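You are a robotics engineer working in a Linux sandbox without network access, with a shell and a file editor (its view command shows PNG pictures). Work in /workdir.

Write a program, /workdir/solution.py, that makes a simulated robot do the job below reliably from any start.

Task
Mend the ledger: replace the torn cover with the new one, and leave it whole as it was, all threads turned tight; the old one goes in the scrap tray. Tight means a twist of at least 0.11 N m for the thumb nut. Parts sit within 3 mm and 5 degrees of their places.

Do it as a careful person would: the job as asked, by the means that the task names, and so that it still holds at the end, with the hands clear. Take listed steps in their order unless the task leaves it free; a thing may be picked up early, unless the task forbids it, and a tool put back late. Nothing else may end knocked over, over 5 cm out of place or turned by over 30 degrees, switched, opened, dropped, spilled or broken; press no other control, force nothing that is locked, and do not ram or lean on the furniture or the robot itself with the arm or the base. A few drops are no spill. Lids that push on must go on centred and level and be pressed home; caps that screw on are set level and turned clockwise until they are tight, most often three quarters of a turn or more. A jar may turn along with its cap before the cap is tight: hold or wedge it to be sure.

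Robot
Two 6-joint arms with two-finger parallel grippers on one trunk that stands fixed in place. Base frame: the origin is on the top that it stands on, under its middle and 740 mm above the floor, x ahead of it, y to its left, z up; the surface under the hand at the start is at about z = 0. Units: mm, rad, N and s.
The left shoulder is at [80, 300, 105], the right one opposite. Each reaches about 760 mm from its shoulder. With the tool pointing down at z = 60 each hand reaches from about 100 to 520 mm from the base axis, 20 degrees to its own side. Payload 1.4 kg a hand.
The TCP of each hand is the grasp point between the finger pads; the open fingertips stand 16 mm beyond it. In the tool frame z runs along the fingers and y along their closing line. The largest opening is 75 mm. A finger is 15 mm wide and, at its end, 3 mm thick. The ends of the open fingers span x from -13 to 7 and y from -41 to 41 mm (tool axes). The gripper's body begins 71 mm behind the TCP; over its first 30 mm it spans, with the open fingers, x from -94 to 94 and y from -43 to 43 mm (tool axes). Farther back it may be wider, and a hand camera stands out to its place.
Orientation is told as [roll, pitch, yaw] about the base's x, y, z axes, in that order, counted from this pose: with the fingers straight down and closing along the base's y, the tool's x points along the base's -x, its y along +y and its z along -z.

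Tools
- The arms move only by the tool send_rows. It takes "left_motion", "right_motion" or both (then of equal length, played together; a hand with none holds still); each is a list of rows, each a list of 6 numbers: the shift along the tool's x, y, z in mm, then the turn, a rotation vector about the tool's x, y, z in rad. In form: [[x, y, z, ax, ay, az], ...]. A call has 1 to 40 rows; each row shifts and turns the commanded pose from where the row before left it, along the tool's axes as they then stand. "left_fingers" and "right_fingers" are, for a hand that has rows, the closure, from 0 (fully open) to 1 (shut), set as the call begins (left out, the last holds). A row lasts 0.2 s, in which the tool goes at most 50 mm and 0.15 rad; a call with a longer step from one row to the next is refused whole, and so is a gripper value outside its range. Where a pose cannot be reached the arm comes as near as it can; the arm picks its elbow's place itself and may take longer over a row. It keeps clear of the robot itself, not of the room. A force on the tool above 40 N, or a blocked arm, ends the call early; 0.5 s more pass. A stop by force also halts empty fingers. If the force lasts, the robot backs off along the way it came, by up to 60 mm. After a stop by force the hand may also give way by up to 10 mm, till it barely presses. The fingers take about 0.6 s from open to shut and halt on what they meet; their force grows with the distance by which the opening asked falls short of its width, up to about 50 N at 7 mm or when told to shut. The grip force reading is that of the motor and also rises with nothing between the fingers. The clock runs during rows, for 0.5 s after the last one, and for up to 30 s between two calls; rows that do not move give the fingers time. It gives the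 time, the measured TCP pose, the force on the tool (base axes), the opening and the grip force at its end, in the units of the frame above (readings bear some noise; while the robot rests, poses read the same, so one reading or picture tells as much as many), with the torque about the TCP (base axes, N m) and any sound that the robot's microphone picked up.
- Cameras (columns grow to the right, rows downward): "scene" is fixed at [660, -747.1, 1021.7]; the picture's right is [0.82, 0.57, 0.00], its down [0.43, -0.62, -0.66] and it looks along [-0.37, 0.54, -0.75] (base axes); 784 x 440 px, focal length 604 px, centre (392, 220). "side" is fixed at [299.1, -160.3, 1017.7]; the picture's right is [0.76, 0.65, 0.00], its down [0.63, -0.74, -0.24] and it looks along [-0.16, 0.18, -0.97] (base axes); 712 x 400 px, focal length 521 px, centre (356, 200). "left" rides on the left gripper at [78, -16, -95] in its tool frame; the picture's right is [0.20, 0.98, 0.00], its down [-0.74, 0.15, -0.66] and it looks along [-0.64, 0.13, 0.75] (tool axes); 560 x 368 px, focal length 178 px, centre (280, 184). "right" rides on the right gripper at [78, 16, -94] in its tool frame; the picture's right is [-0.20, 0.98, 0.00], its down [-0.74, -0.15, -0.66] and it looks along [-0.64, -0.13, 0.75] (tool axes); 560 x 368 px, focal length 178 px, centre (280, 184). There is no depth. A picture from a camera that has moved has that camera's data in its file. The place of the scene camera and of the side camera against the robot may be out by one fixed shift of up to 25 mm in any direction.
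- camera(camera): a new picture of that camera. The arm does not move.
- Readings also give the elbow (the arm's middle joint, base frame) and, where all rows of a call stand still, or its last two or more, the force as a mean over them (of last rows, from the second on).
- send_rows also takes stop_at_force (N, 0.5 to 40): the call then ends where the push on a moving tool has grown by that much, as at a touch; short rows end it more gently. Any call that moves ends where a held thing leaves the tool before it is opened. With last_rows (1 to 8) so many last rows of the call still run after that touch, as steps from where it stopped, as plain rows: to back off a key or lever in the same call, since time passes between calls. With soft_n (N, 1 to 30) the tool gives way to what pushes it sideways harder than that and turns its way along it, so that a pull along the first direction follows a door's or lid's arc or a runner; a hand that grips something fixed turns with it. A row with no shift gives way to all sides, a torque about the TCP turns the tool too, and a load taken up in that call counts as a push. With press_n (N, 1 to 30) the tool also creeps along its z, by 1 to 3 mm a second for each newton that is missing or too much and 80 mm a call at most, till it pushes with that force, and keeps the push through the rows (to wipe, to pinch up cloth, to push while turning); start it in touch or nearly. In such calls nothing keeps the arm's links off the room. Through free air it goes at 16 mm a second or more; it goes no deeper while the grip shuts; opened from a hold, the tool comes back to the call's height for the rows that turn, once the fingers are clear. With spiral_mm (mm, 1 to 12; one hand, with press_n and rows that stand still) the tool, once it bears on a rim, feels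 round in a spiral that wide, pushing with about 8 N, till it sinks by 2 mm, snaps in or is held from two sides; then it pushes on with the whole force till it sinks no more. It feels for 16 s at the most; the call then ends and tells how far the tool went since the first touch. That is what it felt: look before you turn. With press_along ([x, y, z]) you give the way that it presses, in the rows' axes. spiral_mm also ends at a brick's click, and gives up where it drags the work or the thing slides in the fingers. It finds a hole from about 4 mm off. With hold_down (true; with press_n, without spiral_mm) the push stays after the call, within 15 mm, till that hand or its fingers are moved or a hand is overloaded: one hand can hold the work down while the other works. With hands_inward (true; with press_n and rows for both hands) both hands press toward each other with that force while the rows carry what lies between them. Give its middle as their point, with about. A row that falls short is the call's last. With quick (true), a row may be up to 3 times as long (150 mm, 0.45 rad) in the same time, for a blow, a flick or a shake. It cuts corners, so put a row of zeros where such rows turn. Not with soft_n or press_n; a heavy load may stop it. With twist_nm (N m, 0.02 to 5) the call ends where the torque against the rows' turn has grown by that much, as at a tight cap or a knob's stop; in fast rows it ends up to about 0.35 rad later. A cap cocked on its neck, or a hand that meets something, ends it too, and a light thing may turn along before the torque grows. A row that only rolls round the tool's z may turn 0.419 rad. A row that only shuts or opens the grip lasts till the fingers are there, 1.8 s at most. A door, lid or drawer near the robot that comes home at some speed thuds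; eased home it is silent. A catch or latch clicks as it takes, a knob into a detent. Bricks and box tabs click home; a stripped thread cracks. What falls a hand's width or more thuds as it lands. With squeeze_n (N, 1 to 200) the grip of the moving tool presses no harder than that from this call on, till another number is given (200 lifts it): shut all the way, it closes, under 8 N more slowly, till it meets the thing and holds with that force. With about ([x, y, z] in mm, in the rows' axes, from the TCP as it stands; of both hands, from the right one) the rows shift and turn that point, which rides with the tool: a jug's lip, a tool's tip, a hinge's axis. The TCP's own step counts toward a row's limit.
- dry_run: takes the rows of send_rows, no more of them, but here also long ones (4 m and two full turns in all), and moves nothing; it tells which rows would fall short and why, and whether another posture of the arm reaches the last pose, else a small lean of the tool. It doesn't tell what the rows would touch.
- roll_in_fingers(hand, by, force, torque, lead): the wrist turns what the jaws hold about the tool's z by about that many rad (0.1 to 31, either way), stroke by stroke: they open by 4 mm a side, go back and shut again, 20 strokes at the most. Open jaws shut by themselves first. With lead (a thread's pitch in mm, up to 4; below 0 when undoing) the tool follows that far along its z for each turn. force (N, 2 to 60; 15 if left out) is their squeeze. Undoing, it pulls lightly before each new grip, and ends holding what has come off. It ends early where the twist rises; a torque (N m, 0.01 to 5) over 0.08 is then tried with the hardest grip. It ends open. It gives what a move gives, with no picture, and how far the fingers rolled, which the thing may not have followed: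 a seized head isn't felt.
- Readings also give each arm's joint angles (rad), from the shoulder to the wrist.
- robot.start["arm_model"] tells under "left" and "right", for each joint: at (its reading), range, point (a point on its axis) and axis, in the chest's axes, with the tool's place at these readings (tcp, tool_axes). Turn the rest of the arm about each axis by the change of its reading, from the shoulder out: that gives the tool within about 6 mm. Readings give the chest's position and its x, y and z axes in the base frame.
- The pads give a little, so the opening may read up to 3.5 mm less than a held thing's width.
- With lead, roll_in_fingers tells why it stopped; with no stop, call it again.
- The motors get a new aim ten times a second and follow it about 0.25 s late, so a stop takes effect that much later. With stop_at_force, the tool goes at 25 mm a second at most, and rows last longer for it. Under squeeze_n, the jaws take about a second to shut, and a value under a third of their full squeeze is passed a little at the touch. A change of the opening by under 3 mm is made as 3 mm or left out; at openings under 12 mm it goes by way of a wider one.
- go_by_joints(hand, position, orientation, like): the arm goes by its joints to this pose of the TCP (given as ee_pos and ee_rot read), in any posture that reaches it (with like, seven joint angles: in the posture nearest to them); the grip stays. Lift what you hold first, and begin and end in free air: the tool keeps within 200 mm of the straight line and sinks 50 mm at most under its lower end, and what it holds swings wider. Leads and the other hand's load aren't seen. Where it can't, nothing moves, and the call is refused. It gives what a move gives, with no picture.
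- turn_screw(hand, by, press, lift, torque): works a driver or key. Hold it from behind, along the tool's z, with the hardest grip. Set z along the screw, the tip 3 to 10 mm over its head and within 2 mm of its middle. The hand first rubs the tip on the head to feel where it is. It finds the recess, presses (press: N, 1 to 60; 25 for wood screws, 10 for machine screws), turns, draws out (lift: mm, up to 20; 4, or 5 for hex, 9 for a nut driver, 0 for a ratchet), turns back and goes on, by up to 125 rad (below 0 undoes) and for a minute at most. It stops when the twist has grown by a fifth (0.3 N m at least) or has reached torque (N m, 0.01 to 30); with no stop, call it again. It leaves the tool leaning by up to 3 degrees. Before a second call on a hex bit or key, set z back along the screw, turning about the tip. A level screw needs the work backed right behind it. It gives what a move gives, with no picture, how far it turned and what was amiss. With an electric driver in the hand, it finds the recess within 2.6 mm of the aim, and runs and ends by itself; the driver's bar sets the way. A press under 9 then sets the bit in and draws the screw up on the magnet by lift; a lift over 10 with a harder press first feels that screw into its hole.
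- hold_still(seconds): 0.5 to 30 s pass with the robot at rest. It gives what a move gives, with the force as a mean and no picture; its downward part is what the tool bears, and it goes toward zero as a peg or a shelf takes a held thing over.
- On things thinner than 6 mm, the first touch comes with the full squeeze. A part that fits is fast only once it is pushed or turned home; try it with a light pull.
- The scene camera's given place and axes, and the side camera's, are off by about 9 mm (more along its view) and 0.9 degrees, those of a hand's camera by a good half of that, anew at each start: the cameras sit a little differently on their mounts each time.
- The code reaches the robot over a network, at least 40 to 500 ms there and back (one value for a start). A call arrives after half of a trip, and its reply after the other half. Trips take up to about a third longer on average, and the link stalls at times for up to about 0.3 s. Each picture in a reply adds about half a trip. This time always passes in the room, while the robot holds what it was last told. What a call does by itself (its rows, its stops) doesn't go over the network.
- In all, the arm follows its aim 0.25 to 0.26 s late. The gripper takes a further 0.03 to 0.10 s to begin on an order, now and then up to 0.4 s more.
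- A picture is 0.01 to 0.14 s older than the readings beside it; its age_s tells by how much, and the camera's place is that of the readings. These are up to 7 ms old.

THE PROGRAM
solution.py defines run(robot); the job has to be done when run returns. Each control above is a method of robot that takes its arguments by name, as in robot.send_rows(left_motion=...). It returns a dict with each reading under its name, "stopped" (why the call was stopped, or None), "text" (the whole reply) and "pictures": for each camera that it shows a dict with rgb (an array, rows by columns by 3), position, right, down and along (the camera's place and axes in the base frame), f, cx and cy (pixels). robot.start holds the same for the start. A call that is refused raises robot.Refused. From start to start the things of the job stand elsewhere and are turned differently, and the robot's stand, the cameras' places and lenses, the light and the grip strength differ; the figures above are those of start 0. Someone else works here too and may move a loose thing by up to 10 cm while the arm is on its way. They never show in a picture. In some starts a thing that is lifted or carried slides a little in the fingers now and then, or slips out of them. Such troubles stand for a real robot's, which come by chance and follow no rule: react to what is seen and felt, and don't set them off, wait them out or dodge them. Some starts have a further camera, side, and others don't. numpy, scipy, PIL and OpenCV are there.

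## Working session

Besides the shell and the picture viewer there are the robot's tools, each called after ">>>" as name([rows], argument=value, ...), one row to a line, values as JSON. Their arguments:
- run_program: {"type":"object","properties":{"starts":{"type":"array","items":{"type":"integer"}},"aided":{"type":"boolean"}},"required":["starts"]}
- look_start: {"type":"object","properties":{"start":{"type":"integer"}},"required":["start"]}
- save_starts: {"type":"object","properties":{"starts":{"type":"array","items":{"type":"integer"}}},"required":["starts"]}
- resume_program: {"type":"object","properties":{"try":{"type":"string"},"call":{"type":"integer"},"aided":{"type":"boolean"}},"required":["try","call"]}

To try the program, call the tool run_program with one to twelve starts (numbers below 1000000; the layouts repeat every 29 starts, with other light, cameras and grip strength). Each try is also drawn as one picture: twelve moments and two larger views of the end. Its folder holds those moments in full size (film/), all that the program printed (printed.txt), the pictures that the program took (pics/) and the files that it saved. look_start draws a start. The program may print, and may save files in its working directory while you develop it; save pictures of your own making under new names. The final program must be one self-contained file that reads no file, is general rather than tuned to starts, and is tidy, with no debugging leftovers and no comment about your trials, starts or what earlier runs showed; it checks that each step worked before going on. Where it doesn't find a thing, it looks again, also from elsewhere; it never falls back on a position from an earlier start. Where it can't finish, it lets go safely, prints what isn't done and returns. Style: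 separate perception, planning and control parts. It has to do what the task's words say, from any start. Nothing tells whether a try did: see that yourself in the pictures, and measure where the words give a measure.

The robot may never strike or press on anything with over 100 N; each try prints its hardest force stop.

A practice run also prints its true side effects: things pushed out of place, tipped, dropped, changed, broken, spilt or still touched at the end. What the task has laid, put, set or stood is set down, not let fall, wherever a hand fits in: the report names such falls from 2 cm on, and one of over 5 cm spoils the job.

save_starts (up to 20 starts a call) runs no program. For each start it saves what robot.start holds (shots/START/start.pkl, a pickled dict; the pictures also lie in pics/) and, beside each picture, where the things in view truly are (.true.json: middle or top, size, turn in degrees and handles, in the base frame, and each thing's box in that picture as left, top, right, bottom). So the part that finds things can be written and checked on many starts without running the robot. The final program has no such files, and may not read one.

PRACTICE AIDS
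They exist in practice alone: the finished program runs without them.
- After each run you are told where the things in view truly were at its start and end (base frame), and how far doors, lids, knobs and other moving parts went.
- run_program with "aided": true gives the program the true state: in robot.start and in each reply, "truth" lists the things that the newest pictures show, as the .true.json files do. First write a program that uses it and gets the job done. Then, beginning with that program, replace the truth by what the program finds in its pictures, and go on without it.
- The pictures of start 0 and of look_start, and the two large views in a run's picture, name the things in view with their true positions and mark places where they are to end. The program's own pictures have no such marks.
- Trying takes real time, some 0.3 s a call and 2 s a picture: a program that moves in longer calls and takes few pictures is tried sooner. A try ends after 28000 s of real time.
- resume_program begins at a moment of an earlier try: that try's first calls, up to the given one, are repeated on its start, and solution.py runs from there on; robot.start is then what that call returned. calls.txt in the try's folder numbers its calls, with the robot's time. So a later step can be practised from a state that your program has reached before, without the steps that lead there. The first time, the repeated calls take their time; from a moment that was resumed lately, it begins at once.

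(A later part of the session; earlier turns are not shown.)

```bash
cd /workdir; cat src/h_planning.py
```

```text
# =====================================================================================
# Planning
# =====================================================================================

HOVER = 82.0                # a TCP height at which the fingers pass over all things of the job
CLEARANCE = 11.0            # between a carried thing and what is under it
CARRY_LIMIT = 80.0          # nothing is carried higher
NUT_GRIP = FINGER_REACH + 1.5   # the TCP over a gripped nut's underside
NUT_OPENING = 40.0
TIP_FROM_FACE, TIP_FROM_SIDE = 1.25, 0.8    # so far a nut is turned before it falls on by itself
BAR_GRIPS = [down_pose((BAR_MIDDLE, 0, BOARD_HEIGHT + FINGER_REACH + 0.5), yaw)
             for yaw in (-np.pi / 2, np.pi / 2)]


class Reach:
    """What one arm can do, by its joints' limits and by what stands round its foot.

    Its ease at a pose is the way left to the nearest limit in rad; 200 mm of room count as one rad.
    """

    RADIUS = 535.0                              # from its foot, with the fingers down
    ELBOW_LIMIT, HAND_LIMIT = -65.0, -10.0      # the least x of each
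    BODY = np.array([(x, y * way, -68) for x, y in ((-94, 22), (-20, 47), (20, 47)) for way in (1, -1)])
    TIPS = np.array([(0, 27, FINGER_REACH), (0, -27, FINGER_REACH)])
    STRICT, LENIENT = 0.015, -0.025             # the least ease in plans, and in carrying them out

    def __init__(self, side, calibration):
        self.side, self.calibration, self.chain = side, calibration, calibration.chains[side]
        self.outward = 1 if side == "left" else -1
        self.body = np.vstack([self.BODY, (94, -16 * self.outward, -68)])      # with its camera

    @property
    def home(self):
        return self.around(0.25, 230, 162)

    def room(self, angles):
        """How much nearer the arm may come to the pole, to its own foot or to the wall."""
        def gap(points, half):
            return np.linalg.norm(np.maximum(np.abs(points) - half, 0), axis=-1).min()

        tool, _, points = self.chain.links(angles)
        elbow, wrist = points[2], points[4]
        body, tips = (apply(tool, part) - self.chain.foot for part in (self.body, self.TIPS))
        to_pole = (gap(inverse(tool)[:2, :2] @ -tool[:2, 3], (94, 35)) - 22, gap(wrist[:2], 0) - 92,
                   gap(elbow[:2] + np.outer((0.3, 0.5, 0.7, 0.85), (wrist - elbow)[:2]), 0) - 50)
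        to_foot = gap(body, (0, 0, 84)) - 73, gap(tips, (*PLATE_HALF, 20)) - 26
        to_wall = elbow[0] - self.ELBOW_LIMIT, (tool[0, 3] - self.HAND_LIMIT) / 4
        return min(to_pole + to_foot + to_wall)

    def ease_of(self, angles):
        return -1.0 if angles is None else min(self.chain.margin(angles), self.room(angles) / 200)

    def ease(self, *poses):
        return min(self.ease_of(self.calibration.angles(self.side, pose)) for pose in poses)

    def angles(self, pose, least_ease=STRICT):
        angles = self.calibration.angles(self.side, pose)
        return angles if self.ease_of(angles) > least_ease else None

    def turn_between(self, first, last):
        """How far the hand turns, within its wrist's range, from one pose to the other; or None."""
        ends = [self.calibration.angles(self.side, pose) for pose in (first, last)]
        if any(angles is None for angles in ends):
            return None
        turn = (ends[1] - ends[0])[[0, 5]] @ np.sign(self.chain.axes[[0, 5], 2])
        return turn + wrap(tool_yaw(last) - tool_yaw(first) - turn)

    def bearing(self, point):
        return float(np.arctan2(point[1] - self.chain.foot[1], point[0] - self.chain.foot[0]))

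    def around(self, swing, radius, z, roll=0.0):
        """A tool pose by the arm's own frame, whatever the calibration: swing counts outward."""
        swing *= self.outward
        pose = down_pose(self.chain.foot + radius * heading(swing) + (0, 0, z), swing + roll)
        return self.calibration.tool(self.side, self.chain.solve(pose))


def survey_poses(reach):
    """High poses from which the hand's camera sees all of this arm's side of the table."""
    stops = ((0.0, 300, 0.0), (-0.6, 300, 0.0), (-1.0, 290, 0.0), (-1.05, 270, 1.3), (-0.3, 190, 0.0))
    for swing, radius, roll in stops:
        yield reach.around(swing, radius, 158, roll * reach.outward)


def viewing_poses(reach, point, terrain):
    """Varied poses from which the hand's camera looks down on a point, as near to it as can be."""
    bearing, hand = reach.bearing(point), hand_points(FULL_OPENING)
    for roll, z in ((0.0, 135), (1.4, 105), (0.6, 150), (-1.4, 95), (-0.6, 125)):
        for short in (0, 30, 60, 90, 120, 160):
            place = point * (1, 1, 0) + 30 * heading(bearing + roll) - short * heading(bearing)
            pose = down_pose(place + (0, 0, z), bearing + roll)
            if terrain.headroom(apply(pose, hand)) > 12 and reach.angles(pose, 0.03) is not None:
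                yield pose
                break


def joint_path(reach, first, last):
    """Tool poses along the straight way of the joints, none lower than its lower end."""
    count = int(np.ceil(max(np.abs(last - first).max() / 0.07, 1)))
    poses = [reach.calibration.tool(reach.side, first + (last - first) * k / count)
             for k in range(count + 1)]
    floor = min(poses[0][2, 3], poses[-1][2, 3])
    return [shift(z=max(0, floor - pose[2, 3])) @ pose for pose in poses[1:]]


def route(reach, start_angles, goal, terrain, opening):
    """A way for the empty hand to the goal: straight if that is clear, else over the top; or None."""
    def is_clear(pose):
        angles = reach.calibration.angles(reach.side, pose)
        return (angles is not None and reach.chain.margin(angles) > -0.1 and reach.room(angles) > -10
                and terrain.headroom(apply(pose, points)) > 4)

    goal_angles = reach.angles(goal, reach.LENIENT)
    if goal_angles is None:
        return None
    ends = [reach.calibration.tool(reach.side, start_angles), goal]
    points = hand_points(opening)
    for detour, z in itertools.product(([], [reach.angles(reach.home)]), (0, HOVER + 15, 125, 150)):
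        stops = [start_angles, highest_over(reach, ends[0], z), *detour, highest_over(reach, goal, z),
                 goal_angles]
        stops = [stop for stop in stops if stop is not None]
        poses = [pose for pair in zip(stops, stops[1:]) for pose in joint_path(reach, *pair)]
        between = [pose for pose in poses if all(np.hypot(*(pose - end)[:2, 3]) > 12 for end in ends)]
        if all(map(is_clear, between)):
            return poses
    return None


def highest_over(reach, pose, z):
    """Joint angles with the tool raised toward this height as far as it goes, or None."""
    for height in np.arange(z, pose[2, 3], -6):
        angles = reach.angles(shift(z=height - pose[2, 3]) @ pose, 0)
        if angles is not None:
            return angles
    return None


def hover_over(reach, grip):
    """The pose from which the hand comes down to a grip."""
    angles = highest_over(reach, shift(z=24) @ grip, HOVER)
    return shift(z=24) @ grip if angles is None else reach.calibration.tool(reach.side, angles)


def can_get_to(reach, grip, terrain):
    return route(reach, reach.angles(reach.home), hover_over(reach, grip), terrain, FULL_OPENING) is not None


def carry_path(reach, thing, hold, start, goal, terrain, least_ease=Reach.STRICT):
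    """Tool poses that take a held thing low over the table from above start to above goal, or None."""
    under, hand, grip = thing.underside(), hand_points(30), inverse(hold)
    turn = reach.turn_between(start @ grip, goal @ grip)
    for flats in [] if turn is None else level_ways(start, goal, turn):
        heights = np.array([CLEARANCE - terrain.headroom(apply(flat, under)) for flat in flats])
        if heights.max() > CARRY_LIMIT:
            continue
        heights = np.maximum(heights, [2 - terrain.headroom(apply(flat @ grip, hand)) for flat in flats])
        heights[[0, -1]] = np.maximum(heights[[0, -1]], (start[2, 3], goal[2, 3]))
        heights = ndimage.maximum_filter1d(heights, 3)
        poses = [shift(z=z) @ flat @ grip for z, flat in zip(heights, flats)]
        if is_smooth(reach, poses, least_ease):
            return poses
    return None


def level_ways(start, goal, turn):
    """Rows of poses from start to goal, short ones first: each by one point, turning all along or there."""
    first, last = start[:2, 3], goal[:2, 3]
    sidesteps = ((0, 0), (45, 0), (90, 0), (-45, 0), (0, 60), (0, -60))
    points = [point + step for point in ((first + last) / 2, first, last) for step in sidesteps]
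    legs = [np.linalg.norm([point - first, last - point], axis=1) + 1 for point in points]
    for point, (before, after) in sorted(zip(points, legs), key=lambda way: round(way[1].sum())):
        for shares in ([before / (before + after)] * 2, [0, 1])[:2 if abs(turn) > 0.1 else 1]:
            keys = np.c_[[first, point, point, last], yaw_of(start) + turn * np.r_[0, shares, 1]]
            marks = np.r_[0, np.linalg.norm(np.diff(keys, axis=0) * (1, 1, 150), axis=1).cumsum()]
            steps = np.linspace(0, marks[-1], int(marks[-1] / 12) + 3)
            rows = np.array([np.interp(steps, marks, column) for column in keys.T]).T
            yield [flat_pose(x, y, 0, yaw) for x, y, yaw in rows]


def is_smooth(reach, poses, least_ease):
    """Whether the arm can pass through these poses without a joint meeting its limit."""
    last = None
    for pose in poses:
        angles = reach.angles(pose, least_ease)
        if angles is None or (last is not None and np.abs(angles - last).max() > 1):
            return False
        last = angles
    return True


def peek_pose(cover, goal, grip, terrain):
    """Where a held cover leaves the camera a view of the spine's side of its goal."""
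    toward_camera = np.sign(grip[1, 0])
    poses = [goal @ shift(-40, along * toward_camera) for along in (12, 0, -12, 25, -25, 45, -45)]
    under, least_headroom = cover.underside(), goal[2, 3] + CLEARANCE - CARRY_LIMIT
    return next((pose for pose in poses if terrain.headroom(apply(pose, under)) > least_headroom), goal)


def rubbing_strokes(count):
    """The ends (x, y, yaw) of a few strokes across a middle, in other directions at each count."""
    k = 6 * count + np.arange(6)
    angles = k * (np.pi + 0.5) + 0.35 * np.sin(2 * k)
    return np.r_[np.c_[7 * np.cos(angles), 7 * np.sin(angles), 0.02 * np.sin(1.7 * k)], np.zeros((1, 3))]


@dataclass
class Move:
    side: str
    grip: np.ndarray        # the tool in the cover's axes
    goal: np.ndarray
    is_last: bool


def plan_cover_move(reaches, cover, goals, terrain):
    """A move of the cover to one of the goals, or to a place from which a second move gets it there."""
    def peek(goal, grip):
        return peek_pose(cover, goal, grip, terrain)

    def ease_at(reach, grip, pose):
        return min(0.2, reach.ease(pose @ grip, shift(z=30) @ pose @ grip))

    def ease_at_goal(reach, grip, goal):
        lifted = flattened(goal, POST_HEIGHT + CLEARANCE + 3)
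        return min(0.2, reach.ease(goal @ grip, lifted @ grip, peek(lifted, grip) @ grip))

    def has_path(reach, grip, start, goal):
        least_ease = min(Reach.STRICT, ease_at(reach, grip, start) - 0.01)
        return carry_path(reach, cover, inverse(grip), start, goal, terrain, least_ease) is not None

    def has_room(grip, pose):
        return terrain.headroom(apply(pose @ grip, hand_points(45))) > -2

    ways = list(itertools.product(reaches, BAR_GRIPS))
    is_low = cover.level < 1 and not cover.astray
    firsts = [(ease_at(*way, cover.pose), way) for way in ways if not is_low or has_room(way[1], cover.pose)]
    firsts = [(ease, way) for ease, way in firsts
              if ease > Reach.LENIENT and can_get_to(way[0], cover.pose @ way[1], terrain)]
    lasts = [(ease_at_goal(*way, goal), way, goal) for way in ways for goal in goals]
    lasts = [last for last in lasts if last[0] > 0.035]

    direct = [(min(first, last) - 0.02 * abs(wrap(yaw_of(goal) - yaw_of(cover.pose))), way, goal)
              for first, way in firsts for last, other, goal in lasts if other is way]
    for _, (reach, grip), goal in sorted(direct, key=lambda option: -option[0]):
        if has_path(reach, grip, cover.pose, peek(goal, grip)):
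            return Move(reach.side, grip, goal, True)

    def is_within_reach(spot):
        bar = apply(spot, (BAR_MIDDLE, 0, 0))
        return all(any(np.linalg.norm(bar - way[0].chain.foot) < Reach.RADIUS for _, way, *_ in choices)
                   for choices in (firsts, lasts))

    options = []
    for room, spot in [spot for spot in free_spots(cover, terrain) if is_within_reach(spot[1])][:800]:
        eases = {id(way): ease_at(*way, spot) if has_room(way[1], spot) else 0
                 for way in {id(option[1]): option[1] for option in firsts + lasts}.values()}
        for (first, way), (last, other, goal) in itertools.product(firsts, lasts):
            ease = min(eases[id(way)], eases[id(other)])
            if ease > 0.05:
                merit = ease + (first + last) / 2 + min(room, 45) / 300 - distance(spot, cover.pose) / 5000
                options.append((merit, way, spot, other, goal))
    for _, way, spot, other, goal in sorted(options, key=lambda option: -option[0])[:150]:
        if has_path(*way, cover.pose, spot) and has_path(*other, spot, peek(goal, other[1])):
            return Move(way[0].side, way[1], spot, False)
    return None


def free_spots(cover, terrain, least_room=14):
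    """Poses at which the cover lies on bare table, in mixed order, each with the room round it."""
    under, spots = cover.underside(), []
    for x, y in terrain.plan.places[::3, ::3][terrain.room[::3, ::3] > BOOK_HALF[0] + least_room - 4]:
        for yaw in np.radians(range(0, 360, 12)):
            spot = flat_pose(x, y, 0, yaw)
            room = terrain.elbow_room(apply(spot, under))
            if room >= least_room:
                spots.append((room, spot))
    return [spots[k] for k in np.random.default_rng(0).permutation(len(spots))]


@dataclass
class Sweep:
    """The yaws between which a hand can turn a nut, and the yaw with the best view of the cover."""
    side: str
    low: float
    high: float
    view: float


def plan_sweep(reaches, cover, post, terrain):
    """The sweep of the hand that has the most room at this post, or None."""
    centre, points = apply(cover.pose, POSTS[post]), hand_points(40)
    body = points[points[:, 2] < -50]

    def free_yaws(reach):
        def is_free(yaw):
            low, high = (down_pose((*centre[:2], z), yaw) for z in (55, HOVER))
            return reach.ease(low, high) > 0.04 and terrain.headroom(apply(low, body)) > 0

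        yaws = reach.bearing(centre) + np.linspace(-2.0, 2.0, 41)
        runs = [list(run) for free, run in itertools.groupby(yaws, is_free) if free]
        return max(runs, key=len, default=[])

    choices = {reach.side: free_yaws(reach) for reach in reaches}
    side = max(choices, key=lambda side: min(30, len(choices[side])) * (1.35 if side == "left" else 1))
    yaws = choices[side]
    if len(yaws) < 5:
        return None
    view = max(yaws, key=lambda yaw: heading(yaw) @ (centre - cover.pose[:3, 3]))
    return Sweep(side, yaws[0], yaws[-1], view)


def nut_rest(reach, nut, hold, start, terrain, keep_from, suits):
    """A pose on bare table for a held nut: one that suits, is near and roomy, and away from a point."""
    places = terrain.plan.places[::2, ::2].reshape(-1, 2)
    room = terrain.room[::2, ::2].ravel()
    away = np.linalg.norm(places - start[:2, 3], axis=1)
    merit = 4 * np.minimum(room, 60) - away + np.minimum(np.linalg.norm(places - keep_from, axis=1), 380)
    for index in np.argsort(-merit):
        tools = nut_grips(reach, shift(*places[index]), terrain, 0.12) if room[index] >= 28 else []
        for tool in itertools.islice(tools, None if nut.is_on_side else 1):
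            goal = flattened(tool @ hold, 0)
            if suits(goal) and carry_path(reach, nut, hold, start, goal, terrain, Reach.LENIENT):
                return goal
    return None


def nut_grips(reach, pose, terrain, least_ease, is_on_side=False):
    """Tool poses at which the hand can take a nut that has this pose, the best first."""
    foot, hand = pose[:3, 3], hand_points(NUT_OPENING)
    if np.linalg.norm(foot - reach.chain.foot) > Reach.RADIUS:
        return
    yaws = reach.bearing(foot) + np.array(sorted(np.linspace(-1.8, 1.8, 13), key=abs))
    if is_on_side:
        yaws = [yaw_of(pose) + skew + k * np.pi / 2 for skew in (0, 0.15, -0.15, 0.3, -0.3) for k in range(4)]
    for yaw in yaws:
        grip = down_pose(foot + (0, 0, NUT_GRIP), yaw)
        if (terrain.headroom(apply(grip, hand)) > -1
                and reach.ease(grip, shift(z=45 - foot[2] / 2) @ grip) > least_ease):
            yield grip


def pitched_grip(centre, yaw, pitch):
    """The tool, pitched about its closing line, with a nut's centre just within the tips of its pads."""
    return down_pose(centre, yaw) @ make_pose(turn=(0, pitch, 0)) @ shift(7, 0, 2 - FINGER_REACH)


def plan_tipping(reach, pose, is_on_side, terrain, least_room):
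    """The hand's yaw and its first and last pitch to tip a nut that has this pose; or None.

    A nut that stands on a face is tipped onto its side; one on its side, onto its hole.
    """
    foot, hand = pose[:3, 3], hand_points(NUT_OPENING)
    if np.linalg.norm(foot - reach.chain.foot) > Reach.RADIUS or terrain.elbow_room(foot) < 20:
        return None
    hand = np.vstack([hand[hand[:, 2] < 0], box_corners((-94, -50, -120), (100, 50, -100))])
    if is_on_side:
        centre, middles = foot + (0, 0, NUT_RADIUS), (0, -0.15, 0.15, -0.3)
        ways = [(yaw_of(pose), TIP_FROM_SIDE), (yaw_of(pose) + np.pi, -TIP_FROM_SIDE)]
    else:
        centre, middles = foot + (0, 0, NUT_HEIGHT / 2), (0, 0.06, -0.06)
        ways = [(reach.bearing(foot) + roll, -TIP_FROM_FACE)
                for roll in sorted(np.linspace(-1.6, 1.6, 17), key=lambda roll: abs(abs(roll) - 1.3))]
    for middle, (yaw, turn) in itertools.product(middles, ways):
        pitches = middle + turn * np.linspace(-0.5, 0.5, 5)
        poses = [pitched_grip(centre, yaw, pitch) for pitch in pitches]
        if (terrain.headroom(np.vstack([apply(tool, hand) for tool in poses])) > least_room
                and reach.ease(*poses, shift(z=26) @ poses[0]) > least_room / 100):
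            return yaw, pitches[0], pitches[-1]
    return None
```

```bash
cd /workdir; cat src/c_things.py src/e_search.py
```

```text
# =====================================================================================
# What the things look like. Each has its origin under its middle. A cover and the ledger
# have x toward the spine.
# =====================================================================================

BOOK_HALF = np.array([82.5, 112.5])     # the ledger's and the covers'
BOARD_HEIGHT = 3.0
BAR_EDGE, BAR_HEIGHT = 56.0, 12.0       # the stiff bar along a cover's spine
BAR_MIDDLE = (BAR_EDGE + BOOK_HALF[0]) / 2
POSTS = np.array([[69.3, 70.0, 0.0], [69.3, -70.0, 0.0]])
PAGES_HEIGHT, POST_HEIGHT = 27.0, 46.0
HOLE_RADIUS = 3.6
NUT_RADIUS, NUT_HEIGHT = 12.0, 13.0
NUT_SEAT = PAGES_HEIGHT + BAR_HEIGHT    # the height of a tight nut's underside
NUT_FREE = POST_HEIGHT - 1              # that of a nut at the top of its thread
THREAD_LEAD = 1 / (2 * np.pi)           # mm a rad
TRAY_HALF, TRAY_HEIGHT, TRAY_FLOOR = np.array([102.5, 132.5]), 28.0, 4.0
FINGER_REACH = 16.0                     # from the TCP to the fingertips
FULL_OPENING = 75.0
PLATE_HALF = np.array([36.0, 100.0])    # the plate that an arm stands on

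GREEN, BLUE, SLATE = np.array([[85, 110, 80], [60, 85, 140], [70, 75, 105]], float)
BROWN, UMBER, BRASS = np.array([[125, 85, 58], [105, 72, 60], [215, 170, 80]], float)
PAPER, GREY, RED = np.array([[215, 205, 180], [150, 148, 145], [190, 110, 100]], float)

# Each tint's chroma, and how far a pixel may differ: in hue, or, for the greys, in chroma.
TINTS = {"green": ((-0.13, -0.22), 0.5), "blue": ((-0.25, 0.43), 0.35), "brown": ((0.34, -0.36), 0.3),
         "brass": ((0.24, -0.68), 0.22), "grey": ((0.04, -0.05), 0.09), "white": ((0.03, -0.07), 0.12)}


@dataclass(eq=False)
class Thing:
    """A thing of the job: how it is told in a picture, its solid parts, and where it is."""
    name: str
    outline: "Outline"
    tint: str                   # the colour of its face
    half: np.ndarray            # half the size of its face
    face: float                 # the height of its face
    solids: list                # boxes, each as its lowest and highest corner
    least_edges: int            # a sighting has to match so many
    level: float = 0.0          # the height of what it lies on
    pose: np.ndarray = None     # None while it is not found, is covered or is in a hand
    refuge: np.ndarray = None   # where a cover can be put back if it does not get to its goal
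    landmark: int = None
    on_ledger: bool = False     # a cover that sits on the posts
    astray: bool = False        # it has fallen, and may lie at any height and slant
    is_upright: bool = True     # a nut with its hole downward
    is_on_side: bool = False    # a nut that lies with its hole toward its x

    def boxes(self, pose):
        """The corners of each of its solids when it has this pose."""
        return [apply(pose, box_corners(*solid)) for solid in self.solids]

    def underside(self):
        counts = np.ceil(self.half / 8).astype(int) + 1
        return np.array([(x, y, 0) for x in np.linspace(-1, 1, counts[0]) * self.half[0]
                         for y in np.linspace(-1, 1, counts[1]) * self.half[1]])


def make_cover(torn):
    name, tint = ("torn cover", "brown") if torn else ("new cover", "blue")
    cover = Thing(name, None, tint, BOOK_HALF, BOARD_HEIGHT, [], 40)
    dress_cover(cover)
    return cover


def dress_cover(cover, nut_heights=None):
    """Gives the cover the looks that it has by itself, or on the posts with nuts at these heights."""
    x, y = BOOK_HALF
    cover.on_ledger = nut_heights is not None
    cover.outline = cover_outline(cover.tint == "brown", cover.on_ledger)
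    cover.solids = [((-x, -y, 0), (x, y, BOARD_HEIGHT)), ((BAR_EDGE, -y, 0), (x, y, BAR_HEIGHT))]
    for index, post in enumerate(POSTS):
        if not cover.on_ledger:
            cover.outline.ring(post + (0, 0, BAR_HEIGHT), HOLE_RADIUS, -SLATE, count=10)
        elif nut_heights[index] is None:
            cover.solids.append((post - (4, 4, 0), post + (4, 4, POST_HEIGHT - PAGES_HEIGHT)))
        else:
            r, top = NUT_RADIUS, nut_heights[index] + NUT_HEIGHT - PAGES_HEIGHT
            cover.solids.append((post - (r, r, 0), post + (r, r, top)))
            draw_nut(cover.outline, post + (0, 0, top - NUT_HEIGHT), 16)
            cover.outline.blocks.append((post - (r - 1, r - 1, 0), post + (r - 1, r - 1, top - 1)))


def make_ledger():
    x, y = BOOK_HALF
    posts = [(post - (4, 4, 0), post + (4, 4, POST_HEIGHT)) for post in POSTS]
    return Thing("ledger", ledger_outline(), "white", BOOK_HALF - 3, PAGES_HEIGHT,
                 [((-x, -y, 0), (x, y, PAGES_HEIGHT))] + posts, 20)


def make_nut():
    nut = Thing("thumb nut", None, "brass", np.full(2, NUT_RADIUS - 2), 0.0, [], 0)
    dress_nut(nut, is_on_side=False)
    return nut


def dress_nut(nut, is_on_side):
    """Gives the nut the looks that it has on one of its faces, or on its side."""
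    r = NUT_RADIUS
    nut.is_on_side, nut.is_upright = is_on_side, nut.is_upright and not is_on_side
    nut.outline = nut_band_outline() if is_on_side else nut_outline()
    nut.face, nut.least_edges = (1.5 * r, 18) if is_on_side else (NUT_HEIGHT, 10)
    nut.solids = [((-r, -r, 0), (r, r, 2 * r if is_on_side else NUT_HEIGHT))]


def make_tray():
    (x, y), wall, z = TRAY_HALF, 4.0, TRAY_HEIGHT
    solids = [((-x, -y, 0), (x, y, TRAY_FLOOR)), ((-x, -y, 0), (wall - x, y, z)),
              ((x - wall, -y, 0), (x, y, z)), ((-x, -y, 0), (x, wall - y, z)),
              ((-x, y - wall, 0), (x, y, z))]
    return Thing("scrap tray", tray_outline(), "grey", TRAY_HALF, z / 2, solids, 24)


def robot_solids(feet):
    """The corners of the robot's parts that stand on the table, up to where a carried thing may meet them."""
    column = box_corners((-42, -42, 0), (42, 42, 75))
    plate = box_corners((*-PLATE_HALF, 0), (*PLATE_HALF, 4))
    return [column] + [foot + solid for foot in feet for solid in (plate, column)]


def box_corners(low, high):
    return np.array(list(itertools.product(*zip(low, high))), float)


def cover_outline(torn, on_ledger):
    """A cover's gilt border, its label, its rim and its bar, and the pages under a torn corner."""
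    face, bar = (BROWN, UMBER) if torn else (BLUE, SLATE)
    (x, y), z, top = BOOK_HALF, BOARD_HEIGHT, BAR_HEIGHT
    outline = Outline()
    fore, back, side, shaded = -74.0, 47.5, 103.2, 0.75 * GREEN
    border = dict(contrast=BRASS - face, ridge=True)
    outline.line((fore, -18 if torn else 3 - side, z), (fore, side - 3, z), (1, 0, 0), **border)
    outline.line((back, 3 - side, z), (back, side - 3, z), (-1, 0, 0), **border)
    outline.line((fore + 3, side, z), (back - 3, side, z), (0, -1, 0), **border)
    outline.line((-6 if torn else fore + 3, -side, z), (back - 3, -side, z), (0, 1, 0), **border)
    for way, label_end in ((1, -55.25), (-1, 28.75)):
        outline.line((-53, 9.4 * way, z), (27, 9.4 * way, z), (0, -way, 0), PAPER - face)
        outline.line((label_end, -7, z), (label_end, 7, z), (way, 0, 0), PAPER - face, step=4)
        far_side = dict(inward=(0, -way, 0), facing=(0, -way, 0))
        corner = -8.0 if torn and way < 0 else 2 - x
        outline.line((corner, y * way, z), (BAR_EDGE - 2, y * way, z), contrast=face - shaded, **far_side)
        outline.line((BAR_EDGE + 3, y * way, top), (x - 3, y * way, top), contrast=bar - shaded,
                     **far_side)
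    outline.line((-x, -16 if torn else 2 - y, z), (-x, y - 2, z), (1, 0, 0), face - shaded, facing=(1, 0, 0))
    if torn and on_ledger:
        outline.line((-x, 2 - y, z), (-x, -24, z), (1, 0, 0), PAPER - GREEN, facing=(1, 0, 0))
        outline.line((2 - x, -y, z), (-16, -y, z), (0, 1, 0), PAPER - GREEN, facing=(0, 1, 0))
    outline.line((x, 2 - y, top), (x, y - 2, top), (-1, 0, 0), bar - shaded, facing=(-1, 0, 0))
    outline.line((BAR_EDGE, 2 - y, top), (BAR_EDGE, y - 2, top), (1, 0, 0), bar, facing=(-1, 0, 0))
    outline.blocks.append(((BAR_EDGE, -y, 0), (x, y, top)))
    return outline


def ledger_outline():
    """The ledger without its front cover: the top page and the posts."""
    fore, back, side, z = -79.9, 81.3, 108.8, PAGES_HEIGHT
    outline = Outline()
    for way, x in ((1, fore), (-1, back)):
        outline.line((x, 2 - side, z), (x, side - 2, z), (way, 0, 0), PAPER - GREEN)
        outline.line((fore + 2, side * way, z), (back - 2, side * way, z), (0, -way, 0), PAPER - GREEN)
    for post in POSTS:
        outline.flanks(post + (0, 0, z + 2), post + (0, 0, z + 17), 2.65, BRASS * 0.8 - PAPER, count=5)
        outline.ring(post + (0, 0, POST_HEIGHT - 1), 2.65, BRASS * 0.8 - PAPER, half=-1)
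    return outline


def nut_outline():
    outline = Outline()
    draw_nut(outline, np.zeros(3), 24)
    return outline


def held_nut_outline():
    """With the rim of its underside as well, a close look tells how a nut leans."""
    outline = nut_outline()
    outline.ring(np.array([0, 0, 0.4]), NUT_RADIUS + 0.1, (1, 0.1, -1), 24, half=1)
    return outline


def nut_band_outline():
    """The bright, knurled band of a nut that lies on its side."""
    outline, centre = Outline(), np.array([0, 0, NUT_RADIUS])
    half = np.array([NUT_HEIGHT / 2 - 0.2, 0, 0])
    for angle, way in itertools.product(np.arange(20) * np.pi / 10, (1, -1)):
        outward = np.roll(heading(angle), 1)
        outline.add(centre + (NUT_RADIUS + 0.2) * outward + way * half, np.cross((2.4, 0, 0), outward),
                    -way * half, BRASS - GREEN, facing=outward)
    outline.flanks(centre - 0.8 * half, centre + 0.8 * half, NUT_RADIUS + 0.2, BRASS - GREEN, count=3)
    return outline


def draw_nut(outline, foot, count):
    """The rim of a nut's top: brighter than its own side, and more golden than anything behind it."""
    for half, contrast in ((1, BRASS - GREEN), (-1, (1, 0.1, -1))):
        outline.ring(foot + (0, 0, NUT_HEIGHT - 0.7), NUT_RADIUS + 0.1, contrast, count, half)


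def tray_outline():
    """The outer edge of the tray's rim, where it stands out from the table by being less green."""
    (x, y), z = TRAY_HALF - 0.3, TRAY_HEIGHT - 0.5
    outline = Outline()
    for way in (1, -1):
        for start, end, inward in (((x * way, 12 - y, z), (x * way, y - 12, z), (-way, 0, 0)),
                                   ((12 - x, y * way, z), (x - 12, y * way, z), (0, -way, 0))):
            outline.line(start, end, inward, (1, -1.85, 1), facing=np.add(inward, (0, 0, -0.1)))
    return outline


def fingers_outline(side):
    """The open fingers as the hand's own camera sees them, in the tool's axes."""
    z = np.array([11.55, 3.55, -4.45, -12.45, -24.45, -38.45])
    front = np.array([5.9, 6.1, 6.4, 6.9, 8.0, 8.7])
    nearer = ([-12.1, -19.15, -23.45, -27.6, -33.9, -41.5], [41.15, 42.45, 43.7, 44.75, 48.6, 53.85])
    farther = ([-10.7, -17.75, -23.55, -29.15, -37.7, -47.8], [40.95, 42.2, 43.3, 44.2, 47.75, 52.75])
    dark = dict(contrast=(-1, -1, -1), facing=(1, 0, -1))
    outline = Outline()
    for way, (rear, outer) in zip((-1, 1) if side == "left" else (1, -1), (nearer, farther)):
        inner_edge = np.c_[rear, np.full(6, 38.5 * way), z]
        outer_edge = np.c_[front, np.multiply(outer, way), z]
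        for edge, inward in ((inner_edge, (1, way, 0)), (outer_edge, (-1, -way, 0))):
            for start, end in zip(edge, edge[1:]):
                outline.line(start, end, inward, step=np.linalg.norm(end - start) / 3, **dark)
        outline.add((6.85, 39.3 * way, 13.55), (0, 1.5, 0), (0, 0, -1), **dark)
    return outline


def hand_bodies(opening):
    """Convex bodies that cover the fingers and the gripper, in the tool's axes."""
    sections = (((8, 16), (-13, 16), 3.5), ((8, -12), (-31, -12), 7.5), ((11, -40), (-50, -40), 18),
                ((15, -68), (-66, -68), 33))
    bodies = [box_corners((-94, -47, -120), (24, 47, -62))]
    for way, pair in itertools.product((1, -1), zip(sections, sections[1:])):
        bodies.append(np.array([(x, way * (opening / 2 + y), z) for front, rear, thick in pair
                                for (x, z), y in ((front, 0), (front, thick), (rear, 0))]))
    return bodies


def hand_points(opening):
    """The points of the fingers and of the gripper's body that may meet something below."""
    body = list(itertools.product(np.linspace(-94, 94, 9), (-43, 0, 43), [-68]))
    return np.vstack(hand_bodies(opening)[1:] + [body])


# =====================================================================================
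# Perception, second part: colours on a plan of the table
# =====================================================================================

class Plan:
    """A grid over all of the table that the arms can work on; rows go with x, columns with y."""

    LOW, HIGH = np.array([-40.0, -660.0]), np.array([640.0, 660.0])

    def __init__(self, cell):
        self.cell = cell
        axes = [np.arange(low, high, cell) for low, high in zip(self.LOW, self.HIGH)]
        self.places = np.stack(np.meshgrid(*axes, indexing="ij"), -1)
        self.shape = self.places.shape[:2]

    def cells(self, points):
        cells = np.round((np.asarray(points)[..., :2] - self.LOW) / self.cell).astype(int)
        return tuple(np.moveaxis(np.clip(cells, 0, np.array(self.shape) - 1), -1, 0))

    def footprint(self, corners):
        mask = np.zeros(self.shape, np.uint8)
        cells = ((corners[:, :2] - self.LOW) / self.cell)[:, ::-1]
        cv2.fillConvexPoly(mask, cv2.convexHull(np.round(cells * 16).astype(np.int32)), 1, shift=4)
        return mask > 0

    def tinted(self, picture, z, tints):
        """For each tint, the cells that show it if what the picture shows lies at height z."""
        points = np.concatenate([self.places, np.full((*self.shape, 1), z)], -1)
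        seen = apply(inverse(picture.pose), points)
        steep = np.linalg.norm(seen, axis=-1) < 3.2 * (picture.pose[2, 3] - z)
        pixels = picture.project(seen).astype(np.float32)
        chroma = cv2.remap(picture.chroma, pixels[..., 0], pixels[..., 1], cv2.INTER_LINEAR)
        shown = picture.shows(seen) & steep
        return [(shown & has_tint(chroma, tint)).astype(np.float32) for tint in tints]


def has_tint(chroma, tint):
    wanted, leeway = TINTS[tint]
    if tint in ("grey", "white"):
        return np.linalg.norm(chroma - wanted, axis=-1) < leeway
    ratio = (chroma[..., 0] + 1j * chroma[..., 1]) / complex(*wanted)
    return (np.abs(np.angle(ratio)) < leeway) & (np.abs(ratio) > 0.6)


def rough_places(picture, thing, level, count=2):
    """Poses at which a patch of the thing's colour and size stands out from the table."""
    is_round = thing.half[0] == thing.half[1]
    plan = Plan(2.5 if is_round else 6.0)
    own, table = plan.tinted(picture, level + thing.face, (thing.tint, "green"))
    reach = int(np.linalg.norm(thing.half) / plan.cell) + 6
    offsets = np.moveaxis(np.mgrid[-reach:reach + 1, -reach:reach + 1], 0, -1) * plan.cell
    yaws = np.radians([0] if is_round else range(0, 180, 9))
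    scores = []
    for yaw in yaws:
        beyond = (np.abs(offsets @ rotation((0, 0, yaw))[:2, :2]) - thing.half).max(-1) / plan.cell
        inside, around = beyond <= 0, (beyond > 1) & (beyond <= 4)
        inside, around = (inside / inside.sum(), around / around.sum())
        scores.append(cv2.filter2D(own, -1, inside - around, borderType=cv2.BORDER_CONSTANT)
                      + cv2.filter2D(table, -1, around / 3 - inside, borderType=cv2.BORDER_CONSTANT))
    best, best_yaw = np.max(scores, axis=0), yaws[np.argmax(scores, axis=0)]
    poses = []
    for _ in range(count):
        cell = np.unravel_index(best.argmax(), best.shape)
        if best[cell] < (0.55 if is_round else 0.25):
            break
        poses.append(flat_pose(*plan.places[cell], level, best_yaw[cell]))
        best[np.linalg.norm(plan.places - plan.places[cell], axis=-1) < 1.2 * thing.half[0] + 8] = 0
    return poses


class Terrain:
    """Heights on the table. What is neither bare table nor a known thing counts as tall."""

    TALL = 118.0

    def __init__(self, plan, green, lain, solids):
        """green: the cells seen as bare table; lain: those that a known thing covers or has covered."""
        self.plan, self.top = plan, np.zeros(plan.shape, bool)
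        table = green | ndimage.binary_dilation(lain)
        if green.any():
            patches, _ = ndimage.label(table)
            self.top = plan.footprint(plan.places[patches == np.bincount(patches[table]).argmax()])
        tall = ndimage.binary_opening(self.top & ~table, iterations=3)
        self.heights = np.zeros(plan.shape)
        for corners in solids:
            cells = plan.footprint(corners)
            self.heights[cells] = np.maximum(self.heights[cells], corners[:, 2].max())
        self.padded = ndimage.grey_dilation(self.heights, size=(5, 5))
        self.padded[ndimage.binary_dilation(tall, iterations=4) & ~lain] = self.TALL
        self.heights[ndimage.binary_dilation(tall, iterations=2) & ~lain] = self.TALL
        self.room = ndimage.distance_transform_edt(self.top & (self.heights == 0)) * plan.cell

    def tight(self):
        """The same terrain without the safety margins round its solids."""
        terrain = copy.copy(self)
        terrain.padded = self.heights
        return terrain

    def is_open(self, point):
        """Whether a thing of the job could lie at this point."""
        cell = self.plan.cells(point)
        return bool(self.top[cell] and self.heights[cell] < self.TALL)

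    def headroom(self, points):
        """How far the lowest of these points is over what stands under or close beside it."""
        return float((points[..., 2] - self.padded[self.plan.cells(points)]).min())

    def elbow_room(self, points):
        """How far these points are from anything that is not bare table."""
        return float(self.room[self.plan.cells(points)].min())
```

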